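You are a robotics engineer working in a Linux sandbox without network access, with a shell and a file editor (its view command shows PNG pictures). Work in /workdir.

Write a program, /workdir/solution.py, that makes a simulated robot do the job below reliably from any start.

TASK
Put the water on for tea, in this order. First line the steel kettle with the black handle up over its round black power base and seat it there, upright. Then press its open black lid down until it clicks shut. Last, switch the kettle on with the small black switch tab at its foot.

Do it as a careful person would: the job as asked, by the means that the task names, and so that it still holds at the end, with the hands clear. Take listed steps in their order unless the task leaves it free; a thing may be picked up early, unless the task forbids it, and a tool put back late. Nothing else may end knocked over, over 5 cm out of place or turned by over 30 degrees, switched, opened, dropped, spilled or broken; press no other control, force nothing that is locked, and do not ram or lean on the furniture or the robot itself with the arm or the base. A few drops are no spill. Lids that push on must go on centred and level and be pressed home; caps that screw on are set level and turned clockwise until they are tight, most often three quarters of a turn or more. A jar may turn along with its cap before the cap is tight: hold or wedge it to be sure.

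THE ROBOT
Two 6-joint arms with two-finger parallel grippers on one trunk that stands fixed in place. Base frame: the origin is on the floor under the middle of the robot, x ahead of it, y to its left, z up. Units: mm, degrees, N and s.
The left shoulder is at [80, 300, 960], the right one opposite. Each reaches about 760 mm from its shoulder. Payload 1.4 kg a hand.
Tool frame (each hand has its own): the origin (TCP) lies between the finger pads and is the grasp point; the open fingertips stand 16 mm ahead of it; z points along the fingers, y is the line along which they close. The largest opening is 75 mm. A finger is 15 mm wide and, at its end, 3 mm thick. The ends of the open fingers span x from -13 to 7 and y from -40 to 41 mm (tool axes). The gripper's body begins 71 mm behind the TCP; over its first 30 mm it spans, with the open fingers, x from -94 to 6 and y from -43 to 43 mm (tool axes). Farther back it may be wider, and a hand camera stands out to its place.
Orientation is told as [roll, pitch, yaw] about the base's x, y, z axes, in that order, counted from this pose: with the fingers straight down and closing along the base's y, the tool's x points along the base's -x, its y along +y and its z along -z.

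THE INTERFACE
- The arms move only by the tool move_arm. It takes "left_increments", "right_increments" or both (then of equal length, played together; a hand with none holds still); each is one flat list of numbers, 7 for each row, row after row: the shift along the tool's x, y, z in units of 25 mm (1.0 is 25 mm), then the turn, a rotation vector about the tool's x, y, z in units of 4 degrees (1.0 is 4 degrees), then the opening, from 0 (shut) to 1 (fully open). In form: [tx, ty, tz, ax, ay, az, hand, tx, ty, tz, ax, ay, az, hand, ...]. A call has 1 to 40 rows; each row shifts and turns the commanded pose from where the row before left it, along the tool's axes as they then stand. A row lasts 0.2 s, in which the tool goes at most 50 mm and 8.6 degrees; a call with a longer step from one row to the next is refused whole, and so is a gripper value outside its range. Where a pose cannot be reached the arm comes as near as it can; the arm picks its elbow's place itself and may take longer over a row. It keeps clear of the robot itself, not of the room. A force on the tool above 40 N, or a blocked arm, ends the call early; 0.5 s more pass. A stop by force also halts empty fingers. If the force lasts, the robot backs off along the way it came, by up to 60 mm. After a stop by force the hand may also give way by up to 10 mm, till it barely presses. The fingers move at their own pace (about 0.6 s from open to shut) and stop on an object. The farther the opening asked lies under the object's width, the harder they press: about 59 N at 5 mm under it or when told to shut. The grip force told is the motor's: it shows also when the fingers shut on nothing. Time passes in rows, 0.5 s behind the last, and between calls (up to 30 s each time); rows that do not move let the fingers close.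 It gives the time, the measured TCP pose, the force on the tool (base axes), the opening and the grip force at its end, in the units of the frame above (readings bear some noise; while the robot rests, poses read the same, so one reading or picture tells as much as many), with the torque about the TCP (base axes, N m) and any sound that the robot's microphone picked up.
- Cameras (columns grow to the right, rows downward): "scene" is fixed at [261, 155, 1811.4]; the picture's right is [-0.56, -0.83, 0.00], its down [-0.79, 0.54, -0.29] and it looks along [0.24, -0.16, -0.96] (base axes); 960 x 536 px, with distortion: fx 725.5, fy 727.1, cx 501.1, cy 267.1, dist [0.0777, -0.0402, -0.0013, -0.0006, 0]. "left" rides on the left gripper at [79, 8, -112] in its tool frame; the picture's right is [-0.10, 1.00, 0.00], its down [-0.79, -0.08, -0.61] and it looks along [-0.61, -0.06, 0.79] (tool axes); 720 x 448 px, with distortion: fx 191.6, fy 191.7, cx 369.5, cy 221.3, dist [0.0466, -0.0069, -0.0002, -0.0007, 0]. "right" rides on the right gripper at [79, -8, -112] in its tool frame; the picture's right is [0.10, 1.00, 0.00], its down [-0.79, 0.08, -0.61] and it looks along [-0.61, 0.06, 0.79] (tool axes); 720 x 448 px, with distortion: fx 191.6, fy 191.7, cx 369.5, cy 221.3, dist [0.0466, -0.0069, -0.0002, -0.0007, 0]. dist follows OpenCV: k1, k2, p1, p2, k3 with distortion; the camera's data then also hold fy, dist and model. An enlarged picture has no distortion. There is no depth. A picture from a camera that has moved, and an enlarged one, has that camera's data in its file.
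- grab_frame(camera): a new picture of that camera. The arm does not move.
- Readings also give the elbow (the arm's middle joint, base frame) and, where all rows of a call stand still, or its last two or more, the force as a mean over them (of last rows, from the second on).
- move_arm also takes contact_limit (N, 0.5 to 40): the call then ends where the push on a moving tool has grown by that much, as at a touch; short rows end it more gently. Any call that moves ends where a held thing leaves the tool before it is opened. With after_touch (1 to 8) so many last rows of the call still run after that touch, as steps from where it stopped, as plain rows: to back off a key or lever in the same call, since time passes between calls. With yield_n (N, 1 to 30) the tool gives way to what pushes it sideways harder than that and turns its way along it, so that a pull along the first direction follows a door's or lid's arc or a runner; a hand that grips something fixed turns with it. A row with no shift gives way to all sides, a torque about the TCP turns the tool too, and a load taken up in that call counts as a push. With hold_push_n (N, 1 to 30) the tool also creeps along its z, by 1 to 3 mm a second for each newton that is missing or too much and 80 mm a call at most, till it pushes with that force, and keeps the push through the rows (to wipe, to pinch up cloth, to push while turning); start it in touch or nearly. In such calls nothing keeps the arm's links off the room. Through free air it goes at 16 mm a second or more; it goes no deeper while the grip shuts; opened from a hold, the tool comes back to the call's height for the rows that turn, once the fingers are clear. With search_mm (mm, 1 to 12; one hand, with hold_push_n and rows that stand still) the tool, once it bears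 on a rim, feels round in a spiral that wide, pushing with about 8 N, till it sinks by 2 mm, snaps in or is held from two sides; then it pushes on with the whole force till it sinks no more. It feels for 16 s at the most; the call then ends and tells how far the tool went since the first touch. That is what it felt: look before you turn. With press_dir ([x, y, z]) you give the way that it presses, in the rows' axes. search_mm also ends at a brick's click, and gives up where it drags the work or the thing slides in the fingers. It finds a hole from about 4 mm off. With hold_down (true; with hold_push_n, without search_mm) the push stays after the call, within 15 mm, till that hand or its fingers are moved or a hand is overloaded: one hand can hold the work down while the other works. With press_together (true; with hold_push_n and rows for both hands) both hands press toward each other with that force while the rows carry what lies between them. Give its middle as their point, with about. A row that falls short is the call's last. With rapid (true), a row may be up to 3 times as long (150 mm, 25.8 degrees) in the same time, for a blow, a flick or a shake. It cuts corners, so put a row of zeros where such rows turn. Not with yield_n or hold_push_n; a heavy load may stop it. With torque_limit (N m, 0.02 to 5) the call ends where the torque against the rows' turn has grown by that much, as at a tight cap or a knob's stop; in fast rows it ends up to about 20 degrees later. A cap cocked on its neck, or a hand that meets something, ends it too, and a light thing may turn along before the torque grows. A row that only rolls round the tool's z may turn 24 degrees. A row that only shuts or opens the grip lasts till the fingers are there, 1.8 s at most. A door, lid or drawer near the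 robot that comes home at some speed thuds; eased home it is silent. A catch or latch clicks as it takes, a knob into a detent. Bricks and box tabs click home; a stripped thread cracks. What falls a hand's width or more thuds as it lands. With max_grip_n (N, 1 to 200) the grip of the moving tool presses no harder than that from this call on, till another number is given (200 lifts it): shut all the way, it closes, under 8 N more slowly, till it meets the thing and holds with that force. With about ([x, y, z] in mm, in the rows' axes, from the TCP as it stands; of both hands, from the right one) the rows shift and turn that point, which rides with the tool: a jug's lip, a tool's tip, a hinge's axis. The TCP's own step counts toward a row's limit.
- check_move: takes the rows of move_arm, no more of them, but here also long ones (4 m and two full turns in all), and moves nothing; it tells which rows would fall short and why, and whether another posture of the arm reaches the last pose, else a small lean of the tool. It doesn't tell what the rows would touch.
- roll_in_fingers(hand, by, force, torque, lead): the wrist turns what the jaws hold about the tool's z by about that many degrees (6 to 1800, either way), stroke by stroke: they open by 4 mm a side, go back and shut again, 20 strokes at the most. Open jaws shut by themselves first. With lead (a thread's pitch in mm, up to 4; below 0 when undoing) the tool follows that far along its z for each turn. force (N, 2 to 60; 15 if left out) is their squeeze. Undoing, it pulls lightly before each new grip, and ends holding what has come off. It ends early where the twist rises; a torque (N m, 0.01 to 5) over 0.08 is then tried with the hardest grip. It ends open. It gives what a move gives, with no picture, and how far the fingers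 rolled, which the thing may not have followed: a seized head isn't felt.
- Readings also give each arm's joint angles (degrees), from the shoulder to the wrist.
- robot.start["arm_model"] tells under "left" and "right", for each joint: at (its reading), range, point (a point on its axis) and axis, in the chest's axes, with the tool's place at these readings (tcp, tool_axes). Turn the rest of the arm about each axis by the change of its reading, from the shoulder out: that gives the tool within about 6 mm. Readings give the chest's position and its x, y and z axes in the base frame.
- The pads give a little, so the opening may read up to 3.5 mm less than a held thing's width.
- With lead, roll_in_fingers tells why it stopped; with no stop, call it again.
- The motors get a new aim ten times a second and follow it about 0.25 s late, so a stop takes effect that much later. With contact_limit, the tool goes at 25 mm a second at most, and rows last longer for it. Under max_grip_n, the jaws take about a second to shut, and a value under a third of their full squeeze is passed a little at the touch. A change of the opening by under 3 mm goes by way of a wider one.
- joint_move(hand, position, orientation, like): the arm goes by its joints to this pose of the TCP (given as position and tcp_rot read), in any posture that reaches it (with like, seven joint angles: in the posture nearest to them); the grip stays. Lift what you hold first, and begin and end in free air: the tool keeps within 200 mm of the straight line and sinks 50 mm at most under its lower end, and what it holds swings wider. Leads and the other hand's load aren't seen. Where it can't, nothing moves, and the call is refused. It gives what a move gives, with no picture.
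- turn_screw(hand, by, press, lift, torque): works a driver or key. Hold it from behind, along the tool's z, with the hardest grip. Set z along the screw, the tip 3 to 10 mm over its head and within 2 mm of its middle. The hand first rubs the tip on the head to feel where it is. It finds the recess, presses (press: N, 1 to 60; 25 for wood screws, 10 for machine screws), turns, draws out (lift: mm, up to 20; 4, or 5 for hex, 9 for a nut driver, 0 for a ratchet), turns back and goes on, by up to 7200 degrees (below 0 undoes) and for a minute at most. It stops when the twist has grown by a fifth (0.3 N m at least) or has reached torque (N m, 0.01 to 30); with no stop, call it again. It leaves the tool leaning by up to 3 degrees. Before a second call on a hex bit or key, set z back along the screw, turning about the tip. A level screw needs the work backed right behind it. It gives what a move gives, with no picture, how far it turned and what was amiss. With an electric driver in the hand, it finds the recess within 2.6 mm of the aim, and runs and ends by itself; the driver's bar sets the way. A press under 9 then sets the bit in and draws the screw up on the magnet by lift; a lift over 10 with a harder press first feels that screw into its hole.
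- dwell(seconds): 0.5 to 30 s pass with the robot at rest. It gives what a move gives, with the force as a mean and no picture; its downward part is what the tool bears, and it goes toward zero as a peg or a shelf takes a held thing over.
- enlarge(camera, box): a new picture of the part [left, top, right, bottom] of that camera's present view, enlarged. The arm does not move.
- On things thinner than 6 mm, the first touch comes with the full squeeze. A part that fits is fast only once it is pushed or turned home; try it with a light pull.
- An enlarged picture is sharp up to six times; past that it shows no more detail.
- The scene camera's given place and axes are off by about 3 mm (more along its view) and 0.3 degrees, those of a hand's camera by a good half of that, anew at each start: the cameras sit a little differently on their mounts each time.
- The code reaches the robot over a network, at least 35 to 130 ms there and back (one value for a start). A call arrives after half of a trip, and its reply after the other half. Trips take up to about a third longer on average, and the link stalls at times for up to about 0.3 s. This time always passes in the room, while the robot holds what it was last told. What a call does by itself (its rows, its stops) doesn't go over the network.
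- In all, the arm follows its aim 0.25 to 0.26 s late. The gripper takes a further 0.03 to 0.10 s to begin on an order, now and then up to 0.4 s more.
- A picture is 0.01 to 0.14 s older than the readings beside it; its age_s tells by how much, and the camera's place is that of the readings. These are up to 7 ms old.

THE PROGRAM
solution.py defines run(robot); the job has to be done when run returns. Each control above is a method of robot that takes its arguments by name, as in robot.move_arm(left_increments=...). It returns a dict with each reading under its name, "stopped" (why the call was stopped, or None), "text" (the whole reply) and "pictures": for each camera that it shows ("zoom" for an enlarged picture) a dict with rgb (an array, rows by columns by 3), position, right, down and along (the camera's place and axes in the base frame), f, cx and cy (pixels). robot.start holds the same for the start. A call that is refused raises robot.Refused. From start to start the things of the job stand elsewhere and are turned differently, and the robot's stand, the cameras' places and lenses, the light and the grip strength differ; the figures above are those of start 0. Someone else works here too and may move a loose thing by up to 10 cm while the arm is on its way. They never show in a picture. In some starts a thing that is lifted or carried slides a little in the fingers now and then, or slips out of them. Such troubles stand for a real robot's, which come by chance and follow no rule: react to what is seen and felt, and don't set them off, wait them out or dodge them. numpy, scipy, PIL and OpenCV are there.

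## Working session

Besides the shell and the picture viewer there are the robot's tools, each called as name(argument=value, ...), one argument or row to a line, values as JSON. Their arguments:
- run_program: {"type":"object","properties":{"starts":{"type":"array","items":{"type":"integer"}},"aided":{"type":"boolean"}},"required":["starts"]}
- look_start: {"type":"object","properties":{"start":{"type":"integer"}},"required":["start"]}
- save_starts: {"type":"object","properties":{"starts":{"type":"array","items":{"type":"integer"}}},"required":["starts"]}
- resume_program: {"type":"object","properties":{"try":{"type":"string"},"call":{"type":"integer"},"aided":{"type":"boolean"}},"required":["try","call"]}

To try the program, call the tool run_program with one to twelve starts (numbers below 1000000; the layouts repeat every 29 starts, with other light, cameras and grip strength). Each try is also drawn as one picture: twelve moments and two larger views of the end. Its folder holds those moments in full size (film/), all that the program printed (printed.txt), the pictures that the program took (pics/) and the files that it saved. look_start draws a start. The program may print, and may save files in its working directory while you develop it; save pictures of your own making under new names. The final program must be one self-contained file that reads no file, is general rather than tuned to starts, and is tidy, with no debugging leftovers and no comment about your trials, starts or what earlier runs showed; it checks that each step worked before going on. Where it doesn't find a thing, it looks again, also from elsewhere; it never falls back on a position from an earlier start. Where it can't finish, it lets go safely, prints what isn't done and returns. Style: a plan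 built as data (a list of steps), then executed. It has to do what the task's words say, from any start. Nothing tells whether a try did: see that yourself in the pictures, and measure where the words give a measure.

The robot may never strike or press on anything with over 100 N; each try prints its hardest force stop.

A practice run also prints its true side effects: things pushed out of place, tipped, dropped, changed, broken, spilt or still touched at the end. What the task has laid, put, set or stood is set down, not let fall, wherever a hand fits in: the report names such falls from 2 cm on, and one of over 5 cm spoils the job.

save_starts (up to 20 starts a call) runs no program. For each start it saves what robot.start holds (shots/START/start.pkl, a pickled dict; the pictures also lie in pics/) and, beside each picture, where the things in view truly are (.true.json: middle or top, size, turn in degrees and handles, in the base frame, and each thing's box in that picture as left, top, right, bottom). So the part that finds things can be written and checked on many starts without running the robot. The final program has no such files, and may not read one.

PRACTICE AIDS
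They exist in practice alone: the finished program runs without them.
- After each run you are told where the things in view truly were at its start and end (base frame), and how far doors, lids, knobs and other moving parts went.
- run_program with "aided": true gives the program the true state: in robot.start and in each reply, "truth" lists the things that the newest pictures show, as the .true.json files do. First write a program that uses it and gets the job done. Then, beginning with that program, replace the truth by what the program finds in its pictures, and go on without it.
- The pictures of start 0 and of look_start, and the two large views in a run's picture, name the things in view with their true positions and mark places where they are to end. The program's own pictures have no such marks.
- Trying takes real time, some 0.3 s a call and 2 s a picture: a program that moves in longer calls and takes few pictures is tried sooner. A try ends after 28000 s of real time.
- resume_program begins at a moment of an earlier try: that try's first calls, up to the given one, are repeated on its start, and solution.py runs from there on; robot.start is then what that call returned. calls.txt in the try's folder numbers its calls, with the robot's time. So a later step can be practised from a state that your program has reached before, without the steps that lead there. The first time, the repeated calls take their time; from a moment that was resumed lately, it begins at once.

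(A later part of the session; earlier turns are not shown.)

```bash
cd /workdir; ls; ls dev; wc dev/prog.py; cat dev/prog.py | sed -n 1,420p
```

```text
dev
pics
runs
shots
solution.py
start0
view
__pycache__
an1.py
b1.py
ba.py
cal.pkl
clear.py
debug.py
fr.py
geo.py
hand.py
lib.py
mk.sh
model.json
montage.py
mp.py
p1.py
p2.py
prog.py
reach.py
reach2.py
reach3.py
side.py
t1.py
t2.py
t3.py
t4.py
t5.py
tab.py
vision.py
  966  5429 45326 dev/prog.py
"""Put the water on: seat the kettle on its base, press its lid shut, switch it on.

Lengths are in mm, angles in degrees, forces in N; poses are 4 x 4 matrices. Kettle and base
are found by fitting their outlines to the pictures. The left arm does all the work, guided
by its own camera wherever it is close to something.
"""
from collections import namedtuple

import cv2
import numpy as np
from scipy.interpolate import splev, splprep
from scipy.spatial.distance import cdist
from scipy.spatial.transform import Rotation

X, Y, Z = np.eye(3)
FINGERS_DOWN = np.diag([-1., 1, -1])


class Trouble(Exception):
    """Something did not go as the step needs it."""


# ---------------------------------------------------------------------------- geometry

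def unit(v):
    return v / np.maximum(np.linalg.norm(v, axis=-1, keepdims=True), 1e-9)


def dot(a, b):
    return np.sum(a * b, -1)


def ring(angles):
    a = np.radians(angles)
    return np.stack([np.cos(a), np.sin(a), 0 * a], -1)


def heading(v):
    return np.degrees(np.arctan2(v[1], v[0]))


def turn(vector):
    T = np.eye(4)
    T[:3, :3] = cv2.Rodrigues(np.radians(vector))[0]
    return T


def shift(vector):
    T = np.eye(4)
    T[:3, 3] = vector
    return T


def inverse(T):
    return np.linalg.inv(T)


def apply(T, points):
    return np.asarray(points, float) @ T[:3, :3].T + T[:3, 3]


def difference(A, B):
    """The shift and the turn that lead from pose A to pose B, in their common frame."""
    spin = Rotation.from_matrix(B[:3, :3] @ A[:3, :3].T).as_rotvec(degrees=True)
    return np.r_[B[:3, 3] - A[:3, 3], spin]


def moved(T, change):
    return shift(T[:3, 3] + change[:3]) @ turn(change[3:]) @ shift(-T[:3, 3]) @ T


def apart(A, B):
    """Distance and angle between two poses."""
    return np.linalg.norm(difference(A, B).reshape(2, 3), axis=1)


def path(A, B, step, angle):
    """Poses that lead from A to B in equal steps of at most that length and angle."""
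    count = max(1, int(np.ceil(max(apart(A, B) / [step, angle]))))
    return [moved(A, difference(A, B) * (i + 1) / count) for i in range(count)]


def upright(position, yaw=0.):
    return shift(position) @ turn(yaw * Z)


def tilt(T):
    return np.degrees(np.arccos(min(T[2, 2], 1.)))


def pointing(towards, dip, roll):
    """A tool that points towards a heading, so far under the level, rolled about itself."""
    return turn(towards * Z) @ turn((dip + 90.) * Y) @ turn(roll * Z)


# ---------------------------------------------------------------------------- shapes
# The kettle's frame lies under the middle of its foot, with x towards the handle.

COUNTER_HEIGHT = 760.
BASE_RADIUS, BASE_HEIGHT, SEAT_HEIGHT = 89.5, 23., 16.5
KETTLE_WEIGHT, KETTLE_MIDDLE = 12.8, np.array([5., 0, 80])
BODY_HEIGHTS, BODY_RADII = (22, 80, 135, 190), (78.3, 73.4, 67.4, 61.7)
BAND_HEIGHT, MOUTH_HEIGHT, MOUTH_RADIUS, SPOUT_LENGTH = 16.3, 195.7, 55.6, 20.
GAUGE_SIDES = (-112., -92.)
HANDLE_KNOTS = ((60, 178.6), (85, 180.7), (107.2, 177.8), (119.5, 160), (123.6, 120),
                (126, 80), (120.3, 54.6), (100, 42.7), (76, 36.2))
HANDLE_RADIUS = 11.1
HINGE, LID_OPEN, LID_MIDDLE, LID_RADIUS, LID_LENGTH = np.array([61.6, 0, 199]), 82., 62.4, 58.2, 105.
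KNOB = np.array([77., 0, 24])
TAB = turn(-60. * Z) @ shift([112., 0, 26])
TAB_SIZE = np.array([28., 25, 5])
FINGERTIP = 16 * Z


def body_radius(height):
    return np.interp(height, BODY_HEIGHTS, BODY_RADII)


def handle_line(count):
    """Points and tangents along the middle of the handle."""
    curve = splprep(np.transpose(HANDLE_KNOTS), s=0)[0]
    along = np.linspace(0, 1, count)
    (x, z), (dx, dz) = splev(along, curve), splev(along, curve, der=1)
    return np.stack([x, 0 * x, z], -1), unit(np.stack([dx, 0 * x, dz], -1))


HANDLE, HANDLE_TANGENTS = handle_line(40)


def lid_frame(angle):
    """At the hinge; x runs along the lid and z out of its top."""
    return shift(HINGE) @ turn(angle * Y) @ turn(180. * Z)


def box(low, high):
    return np.stack(np.meshgrid(*zip(low, high)), -1).reshape(-1, 3).astype(float)


def rod(start, end, radius):
    return np.vstack([box(p - radius, p + radius) for p in (start, end)])


def kettle_parts(lid):
    """Convex parts of the kettle."""
    around = ring(np.arange(0, 360, 15))
    return [np.vstack([around * BODY_RADII[0], around * BODY_RADII[-1] + MOUTH_HEIGHT * Z]),
            apply(lid_frame(lid), around * LID_RADIUS + LID_MIDDLE * X),
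            apply(TAB, box([-35, -13, -6], [14, 13, 0])),
            *(rod(a, b, HANDLE_RADIUS) for a, b in zip(HANDLE[::3], HANDLE[3::3]))]


def hand_parts(gap):
    """Convex parts of a hand in its tool frame."""
    finger = np.array([(4, 0, 17), (-9, 0, 17), (4, 3, 17), (-9, 3, 17), (8, 0, -52),
                       (8, 25, -44), (-60, 0, -45), (-60, 25, -44)]) + gap / 2 * Y
    slide = box([-94, -10, -66], [8, gap / 2 + 24, -46])
    return [finger, finger * [1, -1, 1], slide, slide * [1, -1, 1],
            box([-94, -44, -90], [8, 44, -58]), box([-80, -34, -130], [-10, 34, -80])]


CAMERA_STALK = rod(np.array([-10., 0, -120]), np.array([84., 0, -112]), 14)


STEEL, BLACK, GLOSSY = range(3)


def edges(points, along, outward, surface, keep=True):
    """Rows of an outline: a point, the edge's direction, its outer side, the surface inside."""
    rows = np.column_stack([*np.broadcast_arrays(points, along, outward), np.full(len(points), surface)])
    return rows[np.broadcast_to(keep, len(rows))]


def body_edges(eye):
    heights = np.linspace(26, 176, 16)
    radii, slope = body_radius(heights), -.1
    cosine = (radii + slope * (eye[2] - heights)) / np.hypot(*eye[:2])
    rows = []
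    for side in (1, -1):
        out = ring(heading(eye) + side * np.degrees(np.arccos(np.clip(cosine, -1, 1))))
        plain = (abs(cosine) < .85) & ((heights < 150) | (out[:, 0] > -.8))
        rows.append(edges(out * radii[:, None] + np.outer(heights, Z), Z + slope * out, out, STEEL, plain))

    angles = np.arange(2.5, 360, 5)
    out = ring(angles)
    band = out * BODY_RADII[0] + BAND_HEIGHT * Z
    sight = unit(eye - band)
    facing = dot(sight, out - slope * Z)
    rows.append(edges(band, ring(angles + 90), out * sight[:, 2:] - np.outer(facing, Z), STEEL, facing > .04))

    spout = SPOUT_LENGTH * np.exp(-((angles - 180) / 17.3) ** 2)
    mouth = out * (MOUTH_RADIUS + spout)[:, None] + MOUTH_HEIGHT * Z
    along = unit(np.roll(mouth, -1, 0) - np.roll(mouth, 1, 0))
    rows.append(edges(mouth, along, np.cross(along, Z), BLACK, unit(eye - MOUTH_HEIGHT * Z)[2] > .6))

    heights = np.linspace(40, 130, 8)
    for angle, side in zip(GAUGE_SIDES, (-90, 90)):
        out = ring(angle)
        gauge = np.outer(body_radius(heights), out) + np.outer(heights, Z)
        rows.append(edges(gauge, Z + slope * out, ring(angle + side), BLACK, dot(unit(eye - gauge), out - slope * Z) > .25))
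    return np.vstack(rows)


def handle_and_tab_edges(eye):
    sight = unit(eye - HANDLE)
    across = unit(np.cross(HANDLE_TANGENTS, sight))
    rows = []
    for out in (across, -across):
        points = HANDLE + HANDLE_RADIUS * out
        free = np.hypot(points[:, 0], points[:, 1]) > body_radius(points[:, 2]) + 4
        rows.append(edges(points, HANDLE_TANGENTS, out, BLACK, free & (abs(dot(HANDLE_TANGENTS, sight)) < .96)))
    for out, along in ((X, Y), (Y, X), (-Y, X)):
        points = (out + np.outer(np.linspace(-.65, .65, 4), along)) * TAB_SIZE / 2
        if dot(apply(inverse(TAB), eye) - points[0], out) > 0:
            points -= TAB_SIZE * Z
        rows.append(edges(apply(TAB, points), TAB[:3, :3] @ along, TAB[:3, :3] @ out, BLACK))
    return np.vstack(rows)


def lid_edges(eye, angle):
    lid = lid_frame(angle)
    eye = apply(inverse(lid), eye)
    angles = np.arange(0, 360, 10)
    out = ring(angles)
    points = out * LID_RADIUS + LID_MIDDLE * X
    sight = unit(eye - points)
    points[:, 2] = np.where((dot(sight, out) > 0) == (eye[2] > 0), -1.6, 2.)
    rim = edges(points, ring(angles + 90), out, BLACK,
                (points[:, 0] > 6) & (points[:, 0] < LID_LENGTH - 3) & (abs(sight[:, 2]) > .4))
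    points = np.outer(np.linspace(-24, 24, 6), Y) + [LID_LENGTH, 0, 2]
    rows = np.vstack([rim, edges(points, Y, X, BLACK, unit(eye - points)[:, 2] > .4)])
    return np.hstack([apply(lid, rows[:, :3]), rows[:, 3:6] @ lid[:3, :3].T, rows[:, 6:9] @ lid[:3, :3].T, rows[:, 9:]])


def behind_body(points, eye, lid):
    """Which of the points the kettle's body hides from the eye, or its lid if an angle is given."""
    ray = points[:, None] + unit(eye - points)[:, None] * np.arange(8, 260, 9)[:, None]
    hit = (np.hypot(ray[..., 0], ray[..., 1]) < body_radius(ray[..., 2]) - 1.5) & (abs(ray[..., 2] - 96.5) < 96.5)
    if lid is not None:
        ray = apply(inverse(lid_frame(lid)), ray)
        hit |= (np.hypot(ray[..., 0] - LID_MIDDLE, ray[..., 1]) < LID_RADIUS + 4) & (abs(ray[..., 2] - 3.5) < 12.5)
    return hit.any(1)


def behind_balls(points, eye, centres, radius, nearest):
    offsets = centres - points[:, None]
    depth = dot(offsets, unit(eye - points)[:, None])
    return ((depth > nearest) & (dot(offsets, offsets) - depth ** 2 < radius ** 2)).any(1)


def kettle_outline(eye, lid):
    """The edges that show from an eye given in the kettle's frame."""
    body, fittings, cover = body_edges(eye), handle_and_tab_edges(eye), lid_edges(eye, lid)
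    balls = np.vstack([HANDLE, apply(TAB, np.outer([-28, -14, 0], X) - 4 * Z)])
    return np.vstack([
        body[~behind_body(body[:, :3], eye, lid) & ~behind_balls(body[:, :3], eye, balls, 16, -5)],
        fittings[~behind_body(fittings[:, :3], eye, lid) & ~behind_balls(fittings[:, :3], eye, HANDLE, 10, 6)],
        cover[~behind_body(cover[:, :3], eye, None) & ~behind_balls(cover[:, :3], eye, balls, 16, -5)]])


def base_outline(eye):
    """The base's lower edge on the near side and its upper edge on the far side."""
    angles = np.arange(0, 360, 4)
    out = ring(angles)
    far = dot(eye - BASE_RADIUS * out, out) < 0
    return edges(BASE_RADIUS * out + np.outer(far * BASE_HEIGHT, Z), ring(angles + 90), out, GLOSSY)


# ---------------------------------------------------------------------------- pictures

Fit = namedtuple('Fit', 'pose count share')


class View:
    """A picture with its camera, and a mask of what hides things in it."""

    def __init__(self, picture):
        u, _, v = np.linalg.svd(np.transpose([picture['right'], picture['down'], picture['along']]))
        self.axes, self.eye = u @ v, np.array(picture['position'], float)
        self.focal = np.array([picture['f'], picture.get('fy', picture['f'])])
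        self.centre = np.array([picture['cx'], picture['cy']])
        self.distortion = picture.get('dist', np.zeros(5))
        self.rgb = np.asarray(picture['rgb'], np.float32)
        low, high = self.rgb.min(2), self.rgb.max(2)
        self.layers = cv2.GaussianBlur(np.dstack([low, high, 1.4 * high - low]), (0, 0), .8)
        self.free = np.zeros(low.shape, np.uint8)
        self.free[3:-3, 3:-3] = 1

    def pixels(self, points):
        p = (points - self.eye) @ self.axes
        depth = np.maximum(p[..., 2], 1.)
        x, y = p[..., 0] / depth, p[..., 1] / depth
        k1, k2, p1, p2, k3 = self.distortion
        r = np.minimum(x * x + y * y, 6.)
        gain = 1 + r * (k1 + r * (k2 + r * k3))
        bent = [x * gain + 2 * p1 * x * y + p2 * (r + 2 * x * x), y * gain + p1 * (r + 2 * y * y) + 2 * p2 * x * y]
        return np.stack(bent, -1) * self.focal + self.centre

    def scale(self, point):
        """Pixels to a mm at that point."""
        return self.focal[0] / max((point - self.eye) @ self.axes[:, 2], 50.)

    def hide(self, parts, margin):
        """Masks convex parts, widened by a margin in mm."""
        for points in parts:
            hull = cv2.convexHull(np.clip(self.pixels(points), -3000, 3000).astype(np.int32))
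            cv2.fillConvexPoly(self.free, hull, 0)
            cv2.polylines(self.free, [hull], True, 0, 1 + int(2 * margin * self.scale(points.mean(0))))

    @staticmethod
    def sample(layer, pixels):
        return cv2.remap(layer, pixels.astype(np.float32), None, cv2.INTER_LINEAR)

    def shade(self, pixels, surface):
        """Steel is told by its paleness, black by its darkness, glossy black also by its lack of colour."""
        return np.choose(surface.astype(int), np.moveaxis(self.sample(self.layers, pixels), -1, 0))

    def scores(self, outline, pose, offsets, width):
        """How well the outline's contrasts show, with the thing shifted by each of the offsets."""
        rows = outline(apply(inverse(pose), self.eye))
        points, surface = apply(pose, rows[:, :3]), rows[:, 9]
        across = unit(np.cross(rows[:, 3:6] @ pose[:3, :3].T, self.eye - points))
        across *= width * np.sign(dot(across, rows[:, 6:9] @ pose[:3, :3].T))[:, None]
        inner, outer = (self.pixels(p + offsets[:, None]) for p in (points - across, points + across))
        shown = self.sample(self.free, inner) * self.sample(self.free, outer)
        inner, outer = self.shade(inner, surface), self.shade(outer, surface)
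        contrast = np.where(surface == STEEL, inner - outer, outer - inner) / (inner + outer + 30)
        return np.mean(np.clip(contrast, -.2, .35) * shown, 1)

    def best_edges(self, pixels, normals, surface, reach):
        """For each point, the offset along its normal to the likeliest edge, and that edge's contrast."""
        steps = np.arange(-reach - 2, reach + 2.1, .5)
        profile = self.shade(pixels[:, None] + normals[:, None] * steps[:, None], surface[:, None])
        rise = (profile[:, 6:] - profile[:, :-6]) * np.where(surface == STEEL, -1, 1)[:, None]
        contrast, steps = rise / ((profile[:, 6:] + profile[:, :-6]) / 2 + 25), steps[3:-3]
        peak = (rise[:, 1:-1] >= rise[:, 2:]) & (rise[:, 1:-1] > rise[:, :-2])
        merit = peak * np.clip(contrast[:, 1:-1], 0, .6) * np.exp(-.5 * (steps[1:-1] / (.8 * reach)) ** 2)
        row, best = np.arange(len(pixels)), merit.argmax(1) + 1
        before, at, after = (rise[row, best + i] for i in (-1, 0, 1))
        offsets = steps[best] + .25 * np.clip((before - after) / np.minimum(before - 2 * at + after, -1e-6), -1, 1)
        shown = self.sample(self.free, (pixels + normals * offsets[:, None])[None])[0]
        return offsets, contrast[row, best] * (merit.max(1) > 0) * shown

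    def fit(self, outline, pose, prior, spread, reaches=(10, 8, 6, 4, 3, 3)):
        """Draws the outline onto the picture's edges; spread tells how far to trust the prior pose."""
        trust = np.asarray(spread, float) ** -2
        for reach in reaches:
            rows = outline(apply(inverse(pose), self.eye))
            rows = rows[self.sample(self.free, self.pixels(apply(pose, rows[:, :3]))[None])[0] > 0]
            if len(rows) < 8:
                return Fit(pose, 0, 0.)
            points = apply(pose, rows[:, :3])
            pixels = self.pixels(points)
            along, outward = (self.pixels(points + rows[:, i:i + 3] @ pose[:3, :3].T) - pixels for i in (3, 6))
            normals = unit(along[:, ::-1] * [1, -1])
            normals *= np.where(dot(normals, outward) < 0, -1, 1)[:, None]
            offsets, contrast = self.best_edges(pixels, normals, rows[:, 9], reach)

            motions = [X, Y, Z] + [np.cross(np.radians(axis), points - pose[:3, 3]) for axis in (X, Y, Z)]
            slopes = np.stack([dot(self.pixels(points + .1 * m) - pixels, normals) / .1 for m in motions], 1)
            worth = np.clip((contrast - .08) / .3, 0, 1) / max(reach / 3, 1) ** 2
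            change = np.zeros(6)
            for width in np.maximum(reach / np.array([1, 2, 4, 4]), .8):
                weights = worth / (1 + ((offsets - slopes @ change) / width) ** 2) ** 2
                change = np.linalg.solve(slopes.T @ (slopes * weights[:, None]) + np.diag(trust),
                                         slopes.T @ (weights * offsets) + trust * difference(pose, prior))
            pose = moved(pose, change)
        matched = (contrast > .12) & (abs(offsets - slopes @ change) < 1.5)
        return Fit(pose, int(matched.sum()), matched.mean())

    def search(self, outline, poses, offsets, width, spread, tries):
        """Fits the outline from the most promising of the poses, each shifted by all the offsets."""
        starts = []
        for pose in poses:
            scores = self.scores(outline, pose, offsets, width)
            starts.append((scores.max(), shift(offsets[scores.argmax()]) @ pose))
        starts.sort(key=lambda start: -start[0])
        fits = [self.fit(outline, pose, pose, spread) for _, pose in starts[:tries]]
        return max(fits, key=lambda fit: fit.count * fit.share)


def lattice(extent, step):
    """Offsets that fill a box of these half sizes."""
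    axes = [step * np.arange(-(e // step), e // step + 1) for e in extent]
    return np.stack(np.meshgrid(*axes), -1).reshape(-1, 3).astype(float)


# ---------------------------------------------------------------------------- the arms

class Linkage:
    """The kinematics of one arm."""

    def __init__(self, start, hand):
        model, chest = start['arm_model'][hand], shift(start['chest position'])
        chest[:3, :3] = np.transpose(start['chest axes'])
        self.used = np.ptp(model['range'], axis=1) > 0
        self.rest, limits, points, axes = (np.array(model[k])[self.used] for k in ('at', 'range', 'point', 'axis'))
        self.low, self.high = limits.T
        self.points, self.axes = apply(chest, points), unit(axes @ chest[:3, :3].T)
        self.tool = chest @ shift(model['tcp'])
        self.tool[:3, :3] = Rotation.from_matrix(chest[:3, :3] @ np.transpose(model['tool_axes'])).as_matrix()

    def chain(self, joints):
        """The tool's pose, and a point and the direction of each joint's axis."""
        T, points, axes = np.eye(4), [], []
        for point, axis, angle in zip(self.points, self.axes, joints - self.rest):
            points.append(apply(T, point))
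            axes.append(T[:3, :3] @ axis)
            T = T @ shift(point) @ turn(axis * angle) @ shift(-point)
        return T @ self.tool, np.array(points), np.array(axes)

    def solve(self, pose, joints):
        """The joint angles that come nearest to a pose from the given ones, and what they miss it by."""
        lever = 200.
        for _ in range(60):
            tool, points, axes = self.chain(joints)
            miss = difference(tool, pose) * np.repeat([1, np.radians(lever)], 3)
            if np.linalg.norm(miss) < .05:
                break
            slopes = np.vstack([np.cross(axes, tool[:3, 3] - points).T, lever * axes.T])
            step = np.degrees(np.linalg.solve(slopes.T @ slopes + 100 * np.eye(6), slopes.T @ miss))
```

```bash
cd /workdir; sed -n 420,966p dev/prog.py
```

```text
            step = np.degrees(np.linalg.solve(slopes.T @ slopes + 100 * np.eye(6), slopes.T @ miss))
            joints = np.clip(joints + step * min(1, 20 / abs(step).max()), self.low, self.high)
        return joints, np.linalg.norm(miss)

    def links(self, joints):
        """Convex parts around the arm from its shoulder to its wrist."""
        points = self.chain(joints)[1]
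        return [rod(points[i], points[i + 1], radius) for i, radius in ((1, 50), (2, 42), (3, 36), (4, 36))]


class Arm:
    """Drives an arm so that the sag and the friction of its soft joints are made up for."""

    STIFFNESS = np.radians([80e3, 80e3, 80e3, 10e3, 10e3, 10e3])
    FRICTION = np.array([.15, .45, .35, .25, .3, .25])
    UNLOADED = (np.zeros(3), np.zeros(3))

    def __init__(self, robot, hand):
        self.robot, self.hand, self.linkage = robot, hand, Linkage(robot.start, hand)
        self.clicks, self.opening, self.load, self.bias = 0, 1., self.UNLOADED, np.zeros(6)
        self.read(robot.start)
        self.command = self.pose

    def read(self, reply):
        self.gap = reply[self.hand + '_finger_gap']
        self.pose = shift(reply[self.hand + '_position'])
        self.pose[:3, :3] = Rotation.from_euler('xyz', reply[self.hand + '_tcp_rot'], True).as_matrix() @ FINGERS_DOWN
        angles = np.array(reply[self.hand + '_joint angles'])[self.linkage.used]
        self.joints = self.linkage.solve(self.pose, angles)[0]
        self.clicks += any(line.startswith('heard') and 'click' in line for line in reply['text'].splitlines())
        return reply

    def parts(self, joints=None, tool=None):
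        """Convex parts of arm and hand, as they stand or at other joint angles."""
        joints = self.joints if joints is None else joints
        tool = self.linkage.chain(joints)[0] if tool is None else tool
        return self.linkage.links(joints) + [apply(tool, part) for part in hand_parts(self.gap) + [CAMERA_STALK]]

    def sag(self, joints, load):
        """How far the command must lead each joint to bear a load: a force, and its point in the tool."""
        tool, points, axes = self.linkage.chain(joints)
        return -np.cross(axes, apply(tool, load[1]) - points) @ load[0] / self.STIFFNESS

    def leeway(self, pose, load=UNLOADED):
        """The least room that any joint has left at this pose; below zero where it is out of reach."""
        joints, miss = min((self.linkage.solve(pose, seed) for seed in (self.joints, self.linkage.rest)),
                           key=lambda solution: round(solution[1]))
        both = np.array([joints, joints + self.sag(joints, load)])
        return min((both - self.linkage.low).min(), (self.linkage.high - both).min()) if miss < 1 else -miss

    def finish(self, reply):
        self.read(reply)
        if reply['stopped']:
            self.command = self.pose
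            raise Trouble('the arm was stopped: ' + reply['stopped'])

    def send_rows(self, rows):
        for first in range(0, len(rows), 40):
            increments = [float(x) for row in rows[first:first + 40] for x in (*row, self.opening)]
            self.finish(self.robot.move_arm(**{self.hand + '_increments': increments}))

    def send_line(self, command, speed):
        poses = [self.command] + path(self.command, command, min(speed * .2, 45), min(speed * .05, 8))
        self.command = command
        self.send_rows([difference(np.eye(4), inverse(a) @ b) / np.repeat([25, 4], 3) for a, b in zip(poses, poses[1:])])

    def send_joints(self, command, joints):
        like = np.zeros(len(self.linkage.used))
        like[self.linkage.used] = joints
        angles = Rotation.from_matrix(command[:3, :3] @ FINGERS_DOWN).as_euler('xyz', True)
        try:
            reply = self.robot.joint_move(hand=self.hand, position=command[:3, 3].tolist(),
                                          orientation=angles.tolist(), like=like.tolist())
        except self.robot.Refused as refusal:
            raise Trouble(f'the arm cannot go there: {refusal}')
        self.command = command
        self.finish(reply)

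    def drive(self, goal, speed=None, touching=False):
        """Goes to joint angles: in a straight line if a speed (mm/s) is given, else by the joints."""
        before, sag = self.joints, self.sag(goal, self.load)
        friction = self.FRICTION + .07 * abs(sag)
        aim = goal + sag + self.bias + friction * np.clip((goal - before) / .3, -1, 1)
        aim = np.clip(aim, self.linkage.low + .5, self.linkage.high - .5)
        command = self.linkage.chain(aim)[0]
        if speed:
            self.send_line(command, speed)
        else:
            self.send_joints(command, aim)
        if not touching:
            sliding = np.clip((self.joints - before) / .3, -1, 1)
            lag = aim - self.joints - self.sag(self.joints, self.load) - friction * sliding
            slack = friction * (1 - abs(sliding))
            self.bias = np.clip(self.bias + .7 * (np.clip(self.bias, lag - slack, lag + slack) - self.bias), -6, 6)

    def go(self, pose, speed=None, touching=False):
        self.drive(self.linkage.solve(pose, self.joints)[0], speed, touching)

    def go_exactly(self, pose, speed):
        for _ in range(3):
            self.go(pose, speed)
            if (apart(self.pose, pose) < [1.5, .7]).all():
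                break

    def set_opening(self, opening):
        self.opening = opening
        self.send_rows([np.zeros(6)] * 5)


# ---------------------------------------------------------------------------- the job

def grasp(skew, roll):
    """Fingers above and below the handle's top bar, so that the kettle cannot swing in them.

    They come in skew to the bar, which keeps them off the open lid, and rolled about it, which
    leaves the wrist the room that it needs to bear the weight.
    """
    return shift([97., 0, 180]) @ turn(-roll * X) @ pointing(180. - skew, 0, -90.)


def fingertip(place, direction):
    return shift(place) @ direction @ shift(-FINGERTIP)


GRASPS = [grasp(45, 15), grasp(42, 22), grasp(40, 30), grasp(35, 36), grasp(54, 10)]
LID_FINGERS = [pointing(towards, dip, -90.) for dip in (30, 24, 17) for towards in (165, 150)]
TAB_FINGERS = [pointing(185, dip, 0.) for dip in (55, 48, 42)]
GRASP_OPENING, STAND_OFF, CARRY_HEIGHT = .75, 95., 42.
HANDLE_FROM_ARM = 226.
WORK_AREA = lattice([220, 330, 0], 110) + [600, 50, 0]
FAST, SLOW, GENTLE = 150., 60., 25.


class Job:
    """What is known of kettle and base, and the moves of which the plan is made."""

    def __init__(self, robot):
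        self.robot, self.arm, self.idle_arm = robot, Arm(robot, 'left'), Arm(robot, 'right')
        self.counter, self.lid = COUNTER_HEIGHT, LID_OPEN
        self.kettle = self.base = None  # in the room, as the scene camera has them
        self.near = None  # the kettle as the hand's camera and the arm's readings have it
        self.grasp = self.grip = self.picked_from = None  # grip: the hand in the held kettle's frame
        self.close_by = False
        self.lid_latched = False

    # -- looking

    def outline(self, eye):
        return kettle_outline(eye, self.lid)

    def hand_view(self):
        view = View(self.arm.read(self.robot.grab_frame(camera=self.arm.hand))['pictures'][self.arm.hand])
        view.hide([apply(self.arm.pose, part) for part in hand_parts(self.arm.gap)], 1.5)
        return view

    def scene_view(self, around=None):
        """The scene camera's picture, whole or enlarged about some points, with the arms masked."""
        if around is None:
            view = View(self.arm.read(self.robot.grab_frame(camera='scene'))['pictures']['scene'])
        else:
            whole = View(self.robot.start['pictures']['scene'])
            pixels = np.clip(whole.pixels(around), 0, whole.free.shape[::-1])
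            frame = [int(x) for x in (*pixels.min(0), *pixels.max(0))]
            view = View(self.arm.read(self.robot.enlarge(camera='scene', box=frame))['pictures']['zoom'])
        held = self.grip is not None
        view.hide(self.arm.parts(tool=self.kettle @ self.grip if held else None), 4 if held else 12)
        view.hide(self.idle_arm.parts(), 12)
        return view

    def spot_kettle(self, view, slack):
        spread = [30, 30, 8 * slack, 3 * slack, 3 * slack, 15]
        if self.kettle is not None:
            found = view.fit(self.outline, self.kettle, self.kettle, spread)
            if found.count > 45 and found.share > .75:
                return found.pose
        poses = [upright(place + self.counter * Z, yaw) for place in WORK_AREA for yaw in range(0, 360, 12)]
        found = view.search(self.outline, poses, lattice([50, 50, 0], 10), 6 * slack, spread, 8)
        return found.pose if found.count > 45 and found.share > .65 else None

    def spot_base(self, view, places):
        poses = [upright([x, y, self.counter]) for x, y, _ in places]
        found = view.search(base_outline, poses, lattice([56, 56, 0], 7), 6, [30, 30, .1, .01, .01, .01], 5)
        inside = view.pixels(apply(found.pose, ring(np.arange(0, 360, 20)) * 50 + SEAT_HEIGHT * Z))[None]
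        light = view.sample(view.layers[..., 1], inside)[view.sample(view.free, inside) > 0]
        dark = len(light) > 3 and np.median(light) < .6 * np.median(view.layers[..., 1])
        return found.pose if found.count > 24 and found.share > .45 and dark else None

    def look_out(self, yaw):
        """Holds the hand high and near the shoulder, where it hides nothing and sees the counter."""
        place = self.arm.linkage.points[1] + 330 * ring(yaw) + 230 * Z
        self.swing(shift(place) @ pointing(yaw, 30, 0.), 100)

    def survey(self):
        """Finds kettle and base with the scene camera; failing that, from elsewhere and with the hand's."""
        kettle = base = None
        for yaw, camera in ((None, 'scene'), (-50, 'scene'), (10, 'scene'), (-25, 'hand'), (-50, 'hand')):
            if yaw is not None:
                self.look_out(yaw)
            view = self.scene_view() if camera == 'scene' else self.hand_view()
            if kettle is None:
                kettle = self.spot_kettle(view, 1 if camera == 'scene' else 2)
                if kettle is not None and self.kettle is None:
                    self.counter = kettle[2, 3]
            if kettle is not None:
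                self.kettle = kettle
                view.hide([apply(kettle, part) for part in kettle_parts(self.lid)], 4)
                base = self.spot_base(view, WORK_AREA)
                if base is None and self.base is not None and self.gap_to_base() < BASE_RADIUS:
                    base = self.base
            if base is not None:
                self.base = base
                return
        raise Trouble('the kettle was not found' if kettle is None else 'the base was not found')

    def look_close(self, doubt=10):
        """Finds the kettle with the hand's camera, within about that many mm of where it is expected."""
        view = self.hand_view()
        about_eye = [shift(view.eye) @ turn(5 * axis) @ shift(-view.eye) for axis in (X, Y, Z, -X, -Y, -Z)]
        for turns, extent in (([], doubt), (about_eye, max(doubt, 35))):
            poses = [self.near] + [T @ self.near for T in turns]
            found = view.search(self.outline, poses, lattice([extent] * 3, 5), 4, [20, 20, 20, 4, 4, 4], 4)
            if found.count > 40 and found.share > .62:
                self.near = found.pose
                view.hide([apply(self.near, part) for part in kettle_parts(self.lid)], 2)
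                return view
        raise Trouble('the hand does not see the kettle where it was')

    def look_under(self, view):
        """Places the base relative to the kettle, from a hand's view in which the kettle was just found."""
        to_hand = self.near @ inverse(self.kettle)
        expected = to_hand @ upright([*self.base[:2, 3], self.counter])
        found = view.search(base_outline, [expected], lattice([20, 20, 0], 4), 4, [20, 20, 3, 1, 1, .01], 1)
        if found.count < 16 or found.share < .55:
            return False
        self.base = inverse(to_hand) @ found.pose
        return True

    def look_over(self):
        """Finds the held kettle with the scene camera, and the base too where enough of it shows."""
        view = self.scene_view(np.vstack([apply(self.kettle, box([-100, -120, 0], [140, 100, 300])),
                                          self.base[:3, 3] + box([-130, -130, 0], [130, 130, 0])]))
        found = view.search(self.outline, [self.kettle], lattice([12, 12, 0], 4), 4, [15, 15, 8, 3, 3, 4], 1)
        if found.count > 35 and found.share > .6:
            self.kettle = found.pose
        if self.gap_to_base() > 110:
            view.hide([apply(self.kettle, part) for part in kettle_parts(self.lid)], 4)
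            base = self.spot_base(view, self.base[:3, 3] + lattice([110, 110, 0], 110))
            self.base = self.base if base is None else base

    def gap_to_base(self):
        return np.linalg.norm(self.kettle[:2, 3] - self.base[:2, 3])

    # -- moving the empty hand

    def clearance(self, joints):
        """How far arm and hand stay from the kettle and the counter at these joint angles."""
        points = np.vstack([(part[:, None] + part).reshape(-1, 3) / 2 for part in self.arm.parts(joints)[1:]])
        if self.kettle is None:
            return points[:, 2].min() - self.counter - HINGE[2] - LID_LENGTH
        local = apply(inverse(self.kettle), points)
        beside, above = np.hypot(local[:, 0], local[:, 1]) - BODY_RADII[0], local[:, 2] - HINGE[2] - KNOB[2]
        return min(np.hypot(np.maximum(beside, 0), np.maximum(above, 0)).min(),
                   cdist(local, np.vstack([HANDLE, TAB[:3, 3]])).min() - 15,
                   cdist(local, [apply(lid_frame(self.lid), LID_MIDDLE * X)]).min() - LID_RADIUS,
                   2 * (points[:, 2].min() - self.counter))

    def swing_over(self, pose, room):
        """Goes over to a pose with the shoulder raised till there is that much room; gives the joints there."""
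        start, goal = self.arm.joints, self.arm.linkage.solve(pose, self.arm.joints)[0]
        for lift in range(0, 70, 8):
            rise = np.array([0, -lift, 0, 0, 0, 0])
            if all(self.clearance(start + rise + t * (goal - start)) > room for t in np.linspace(.1, .9, 12)):
                break
        if lift:
            self.arm.drive(start + rise)
        self.arm.drive(goal + rise)
        return goal

    def swing(self, pose, room):
        self.arm.drive(self.swing_over(pose, room))

    def choose(self, options, leeway):
        """The first option that leaves the joints ample room, or else the roomiest."""
        rooms = [min(leeway(option), 12) for option in options]
        if max(rooms) < 0:
            raise Trouble('the kettle is out of reach')
        return options[int(np.argmax(rooms))]

    def close_in(self, target, tolerance, speed):
        """Brings the hand to a pose in the kettle's frame, by sight."""
        self.close_by = True
        for _ in range(5):
            self.arm.go_exactly(self.near @ target, speed)
            self.look_close()
            if (apart(self.arm.pose, self.near @ target) < [tolerance, tolerance]).all():
                return
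        if (apart(self.arm.pose, self.near @ target) > [2 * tolerance, 2 * tolerance]).any():
            raise Trouble('the hand does not get to its place')

    def press(self, target, forces):
        """Pushes the fingertips down at a pose in the kettle's frame, harder and harder till it clicks."""
        clicks = self.arm.clicks
        for force in forces:
            self.arm.load = (force * Z, FINGERTIP)
            self.arm.go(self.near @ target, GENTLE if force == 0 else SLOW, touching=True)
            if self.arm.clicks > clicks:
                break
        self.arm.load = Arm.UNLOADED
        self.arm.go(self.near @ shift(35 * Z) @ target, SLOW)

    def back_off(self):
        if self.close_by:
            self.arm.go(self.arm.pose @ shift(-STAND_OFF * Z), FAST)
        self.close_by = False

    # -- seating the kettle

    def over_base(self, height):
        """The kettle at a height over its base, turned so that handle and tab are easy to reach."""
        yaw = heading(self.base[:3, 3] - self.arm.linkage.points[0]) + HANDLE_FROM_ARM
        return self.base @ upright(height * Z, yaw - heading(self.base[:3, 0]))

    def grasp_leeway(self, option):
        load = (-KETTLE_WEIGHT * Z, apply(inverse(option), KETTLE_MIDDLE))
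        start, end = self.kettle @ option, self.over_base(SEAT_HEIGHT) @ option
        return min(*(self.arm.leeway(pose @ shift(-STAND_OFF * Z)) + 4 for pose in (start, end)),
                   *(self.arm.leeway(pose, load) for pose in [start] + path(start, end, 130, 40)))

    def approach_handle(self):
        self.survey()
        for _ in range(4):
            planned_for = self.kettle
            self.grasp = self.choose(GRASPS, self.grasp_leeway)
            joints = self.swing_over(self.kettle @ self.grasp @ shift(-STAND_OFF * Z), 100)
            self.survey()
            if (apart(planned_for, self.kettle) < [12, 6]).all():
                self.arm.drive(joints)
                return
        raise Trouble('the kettle does not stay in its place')

    def take_handle(self):
        self.arm.set_opening(GRASP_OPENING)
        self.near = self.kettle
        self.look_close(35)
        for distance, tolerance, speed in ((55, 5, FAST), (20, 3.5, SLOW), (0, 2.2, GENTLE)):
            self.close_in(self.grasp @ shift(-distance * Z), tolerance, speed)
        self.arm.set_opening(0.)
        if not 1.6 * HANDLE_RADIUS < self.arm.gap < 3 * HANDLE_RADIUS:
            raise Trouble('the fingers have not got the handle')
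        self.look_close()
        self.grip, self.picked_from = inverse(self.near) @ self.arm.pose, self.kettle

    def bear(self, share):
        self.arm.load = (-share * KETTLE_WEIGHT * Z, apply(inverse(self.grip), KETTLE_MIDDLE))

    def shift_kettle(self, goal, touching=False):
        """One short move of the held kettle, with its pose kept up by the arm's readings."""
        before, hand = self.arm.pose, self.kettle @ self.grip
        self.arm.go(moved(before, difference(hand, goal @ self.grip)), touching=touching)
        self.kettle = moved(hand, difference(before, self.arm.pose)) @ inverse(self.grip)
        if self.arm.gap < HANDLE_RADIUS:
            raise Trouble('the kettle has slipped out of the fingers')

    def watch(self):
        """Looks at the held kettle with both cameras; tells whether the hand sees the base under it."""
        self.near = self.arm.pose @ inverse(self.grip)
        view = self.look_close()
        grip = inverse(self.near) @ self.arm.pose
        self.kettle, self.grip = self.kettle @ self.grip @ inverse(grip), grip
        self.look_over()
        if (apart(self.grip, self.grasp) > [16, 14]).any():
            raise Trouble('the kettle has slid in the fingers')
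        return self.gap_to_base() < 50 and self.look_under(view)

    def lift_kettle(self):
        for share in (.4, .8):
            self.bear(share)
            self.shift_kettle(self.picked_from, touching=True)
        self.bear(1.)
        self.shift_kettle(shift(14 * Z) @ self.picked_from, touching=True)

    def carry_kettle(self):
        for _ in range(40):
            sees_base = self.watch()
            goal = self.over_base(CARRY_HEIGHT)
            if sees_base and self.gap_to_base() < 4 and tilt(inverse(goal) @ self.kettle) < 2.5:
                return
            if not sees_base and self.gap_to_base() < 10:
                raise Trouble('the base is not under the kettle')
            step = path(self.kettle, goal, 36, 12)[0]
            lowest = self.kettle[2, 3] - BODY_RADII[0] * np.sin(np.radians(tilt(self.kettle)))
            if lowest < self.counter + BASE_HEIGHT + 7:
                step = self.kettle
            if self.gap_to_base() > 36 or step is self.kettle:
                step = upright([*step[:2, 3], self.counter + CARRY_HEIGHT], heading(step[:3, 0]))
            self.shift_kettle(step)
        raise Trouble('the kettle does not get over its base')

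    def lower_kettle(self):
        for height in (16, 9):
            for _ in range(4):
                self.shift_kettle(self.over_base(SEAT_HEIGHT + height))
                if not self.watch():
                    raise Trouble('the base is not under the kettle')
                if self.gap_to_base() < 2.5:
                    break
        self.set_down(self.over_base(SEAT_HEIGHT))

    def set_down(self, place):
        """Lowers the kettle onto a place, hands its weight over, and opens the fingers."""
        for pose in path(self.kettle, shift(-3 * Z) @ place, 8, 4):
            self.shift_kettle(pose, touching=pose[2, 3] < place[2, 3] + 5)
        bias = self.arm.bias
        for share in (.7, .35, 0.):
            self.bear(share)
            self.arm.bias = share * bias
            self.shift_kettle(shift(-2 * Z) @ place, touching=True)
        self.arm.go(self.arm.pose, touching=True)
        self.near, self.grip = self.arm.pose @ inverse(self.grip), None
        self.arm.set_opening(GRASP_OPENING)

    def leave_handle(self):
        self.look_close()
        for distance, speed in ((35, SLOW), (STAND_OFF, FAST)):
            self.arm.go(self.near @ self.grasp @ shift(-distance * Z), speed)
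        self.close_by = False

    def is_seated(self):
        view = self.look_close(20)
        self.look_over()
        if not self.look_under(view):
            return False
        seat = inverse(self.base) @ self.kettle
        return np.hypot(*seat[:2, 3]) < 6 and abs(seat[2, 3] - SEAT_HEIGHT) < 5 and tilt(seat) < 3

    # -- lid and switch

    def shut_lid(self):
        knob = apply(lid_frame(0.), KNOB)
        arc = [apply(lid_frame(LID_OPEN), KNOB) + 40 * X] + [apply(lid_frame(a), KNOB) - 6 * X + 6 * Z for a in (55, 35, 18)]
        fingers = self.choose(LID_FINGERS, lambda option: min(
            self.arm.leeway(self.near @ fingertip(place, option)) for place in (arc[0], knob - 20 * X)))
        self.arm.set_opening(0.)
        self.swing(self.near @ fingertip(arc[0] + 40 * X + 15 * Z, fingers), 25)
        self.look_at_lid()
        self.close_in(fingertip(arc[0], fingers), 4, SLOW)
        clicks = self.arm.clicks
        for place in arc[1:]:
            self.arm.go(self.near @ fingertip(place, fingers), SLOW)
        self.lid_latched |= self.arm.clicks > clicks
        self.press(fingertip(knob - 8 * X - 4 * Z, fingers), (0, 3) if self.lid_latched else (0, 3, 6, 9, 12))
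        self.arm.go(self.near @ fingertip(arc[0] + 20 * Z, fingers), FAST)
        self.close_by = False

    def look_at_lid(self):
        """Finds the kettle and tells by its outline whether the lid is up or down."""
        view = self.hand_view()
        fits = {lid: view.search(lambda eye: kettle_outline(eye, lid), [self.near], lattice([30] * 3, 5), 4,
                                 [20, 20, 20, 4, 4, 4], 1) for lid in (0., LID_OPEN)}
        best = max(fits.values(), key=lambda fit: fit.count * fit.share)
        if best.count < 40 or best.share < .55:
            raise Trouble('the hand does not see the kettle where it was')
        self.near = best.pose
        open_score = view.scores(lambda eye: lid_edges(eye, LID_OPEN), self.near, lattice([4] * 3, 2), 4).max()
        self.lid = LID_OPEN if open_score > .2 else 0.

    def lid_is_shut(self):
        self.look_at_lid()
        return self.lid == 0

    def press_tab(self):
        fingers = self.choose(TAB_FINGERS, lambda option: self.arm.leeway(self.near @ TAB @ fingertip(-12 * Z, option)))
        self.swing(self.near @ TAB @ fingertip([55, 0, 95], fingers), 30)
        self.look_close(35)
        self.close_in(TAB @ fingertip([10, 0, 35], fingers), 5, FAST)
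        self.close_in(TAB @ fingertip([3, 0, 12], fingers), 3, SLOW)
        self.press(TAB @ fingertip([3, 0, -11], fingers), (0, 2, 4, 7))

    def lamp_is_lit(self):
        """The tab has a blue lamp that shines while the kettle heats."""
        view = self.look_close()
        patch = view.pixels(apply(self.near @ TAB, lattice([12, 12, 0], 1) - [5, 0, 6]))
        red, _, blue = view.sample(view.rgb, patch[None])[0].T
        return np.sum((blue > 110) & (blue > 1.35 * red)) > 10

    def clear_away(self):
        self.back_off()
        self.arm.drive(self.arm.joints + [0, -15, 0, 0, 0, 0])

    # -- after trouble

    def let_go(self):
        """Sets down what the hand still holds, and takes the hand away from the kettle."""
        if self.grip is not None and self.arm.gap > HANDLE_RADIUS:
            if self.gap_to_base() < 10:
                self.set_down(self.over_base(SEAT_HEIGHT))
            else:
                place = self.kettle if self.gap_to_base() > 2 * BASE_RADIUS else self.picked_from
                place = upright([*place[:2, 3], self.counter], heading(place[:3, 0]))
                for pose in path(self.kettle, shift((self.kettle[2, 3] - self.counter) * Z) @ place, 36, 12):
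                    self.shift_kettle(pose)
                self.set_down(place)
        self.grip, self.arm.load, self.arm.bias = None, Arm.UNLOADED, np.zeros(6)
        self.arm.go(self.arm.pose, touching=True)
        if self.arm.gap > HANDLE_RADIUS:
            self.arm.set_opening(GRASP_OPENING)
        self.back_off()


# ---------------------------------------------------------------------------- the plan

Step = namedtuple('Step', 'aim moves check attempts')

PLAN = [
    Step('seat the kettle on its base',
         [Job.approach_handle, Job.take_handle, Job.lift_kettle, Job.carry_kettle, Job.lower_kettle, Job.leave_handle],
         Job.is_seated, 6),
    Step('press the lid shut', [Job.shut_lid], Job.lid_is_shut, 3),
    Step('switch the kettle on', [Job.press_tab], Job.lamp_is_lit, 3),
]


def carry_out(job, step):
    for _ in range(step.attempts):
        try:
            for move in step.moves:
                move(job)
            if step.check(job):
                return True
            raise Trouble('the check shows that it has not worked')
        except Trouble as trouble:
            print(f'While trying to {step.aim}: {trouble}.')
        try:
            job.let_go()
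        except Trouble as trouble:
            print(f'While letting go: {trouble}.')
    return False


def run(robot):
    job = Job(robot)
    for number, step in enumerate(PLAN):
        if not carry_out(job, step):
            print('Not done: ' + '; '.join(left.aim for left in PLAN[number:]) + '.')
            return
    job.clear_away()
    print('The kettle is on its base, shut and switched on.')
```

```bash
cd /workdir; cat dev/debug.py; cat dev/mk.sh; cat dev/mp.py; ls runs
```

```text
# ======== development hooks
import pickle, sys, time
sys.path.insert(0,'/workdir/dev')
import lib as _lib
np.set_printoptions(precision=1,suppress=True,linewidth=200)
_LOG=open('log.txt','w'); _S=dict(r=None,T={},views=[],calls=0)
def _log(*a): print(f"[{_S['r']['time_s']:.0f}s]" if _S['r'] else '',*a,file=_LOG,flush=True)
_read=Arm.read
def _r(self,reply):
    _S['r']=reply
    if 'truth' in reply: _S['T'].update(_lib.truth(reply['truth']))
    e=_lib.extra(reply)
    if e and reply is not self.robot.start and any('heard' in l or 'stop' in l for l in e): _log('  reply',e)
    return _read(self,reply)
Arm.read=_r
_search=View.search
def _s(self,outline,*a):
    f=_search(self,outline,*a); _S.setdefault('fits',[]).append(f"{'B' if outline is base_outline else 'K'}{f.count}/{f.share:.2f}"); return f
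View.search=_s
_init=View.__init__
def _i(self,p):
    _init(self,p)
View.__init__=_i
def _state(j):
    s=' '.join(_S.pop('fits',[])); T=_S['T']
    if 'kettle' in T and j.kettle is not None:
        K=_lib.kettle_pose6(T); b=np.array(T['kettle base']['centre'])
        s+=f" | true h {K[2,3]-760:.0f} tilt {tilt(K):.1f} off {K[:2,3]-b[:2]} lid {T['kettle lid']['now']:.0f}"
        if j.base is not None: s+=f" | est h {j.kettle[2,3]-j.base[2,3]:.0f} tilt {tilt(j.kettle):.1f}/{tilt(j.base):.1f} off {j.kettle[:2,3]-j.base[:2,3]}"
    elif j.kettle is not None and j.base is not None:
        s+=f" | est h {j.kettle[2,3]-j.base[2,3]:.0f} tilt {tilt(j.kettle):.1f}/{tilt(j.base):.1f} off {j.kettle[:2,3]-j.base[:2,3]}"
    if j.near is not None:
        H=inverse(j.near)@j.arm.pose; s+=f" | hand {H[:3,3]}"
        if j.grip is not None: s+=f" slid {difference(j.grasp,j.grip)[3:]} gap {j.arm.gap} bias {j.arm.bias}"
    return s
def _wrap(name):
    f=getattr(Job,name)
    def w(j,*a,**k):
        try: r=f(j,*a,**k)
        except Trouble as t: _log(name,'TROUBLE',t,_state(j)); raise
        _log(name,r if isinstance(r,(bool,np.bool_)) else '',_state(j), *(('grasp',[i for i,g in enumerate(GRASPS) if g is j.grasp],'q',j.arm.joints.round()) if name=='approach_handle' else ())); return r
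    setattr(Job,name,w); return w
_W={n:_wrap(n) for n in ('survey','approach_handle','close_in','take_handle','lift_kettle','watch','set_down','leave_handle','is_seated','look_at_lid','shut_lid','lid_is_shut','press','press_tab','lamp_is_lit','let_go')}
PLAN=[Step(s.aim,[_W.get(m.__name__,m) for m in s.moves],_W.get(s.check.__name__,s.check),s.attempts) for s in PLAN]
cd /workdir; if [ "$1" = clean ]; then cp dev/prog.py solution.py; else cat dev/prog.py dev/debug.py > solution.py; fi; python3 -c "import ast;ast.parse(open('solution.py').read())"
import sys; sys.path.insert(0,'/workdir/dev')
from montage import *
import glob
# mp.py run cols scale names...
run=glob.glob(f'/workdir/runs/{sys.argv[1]}*')[0]; cols=int(sys.argv[2]); sc=float(sys.argv[3])
ims=[];lab=[]
for n in sys.argv[4:]:
    for f in sorted(glob.glob(f'{run}/pics/{n}*.png')):
        i=cv2.imread(f)
        if 'left' in f or 'right' in f: i=i[::-1,::-1]
        i=(255*(i/255.)**0.7).astype(np.uint8)
        ims.append(i);lab.append(f.split('/')[-1][:-4])
cv2.imwrite('/workdir/view/mp.png',montage(ims,cols,sc,lab))
002_start0
003_start0
004_start1
005_start1
006_start8
007_start1
008_start17
008_start3
008_start7
009_start1
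010_start1
011_start1
012_start1
013_start1
014_start1
015_start1
016_start1
017_start1
018_start1
```

```bash
cd /workdir; sh dev/mk.sh
```

```text
(no output)
```

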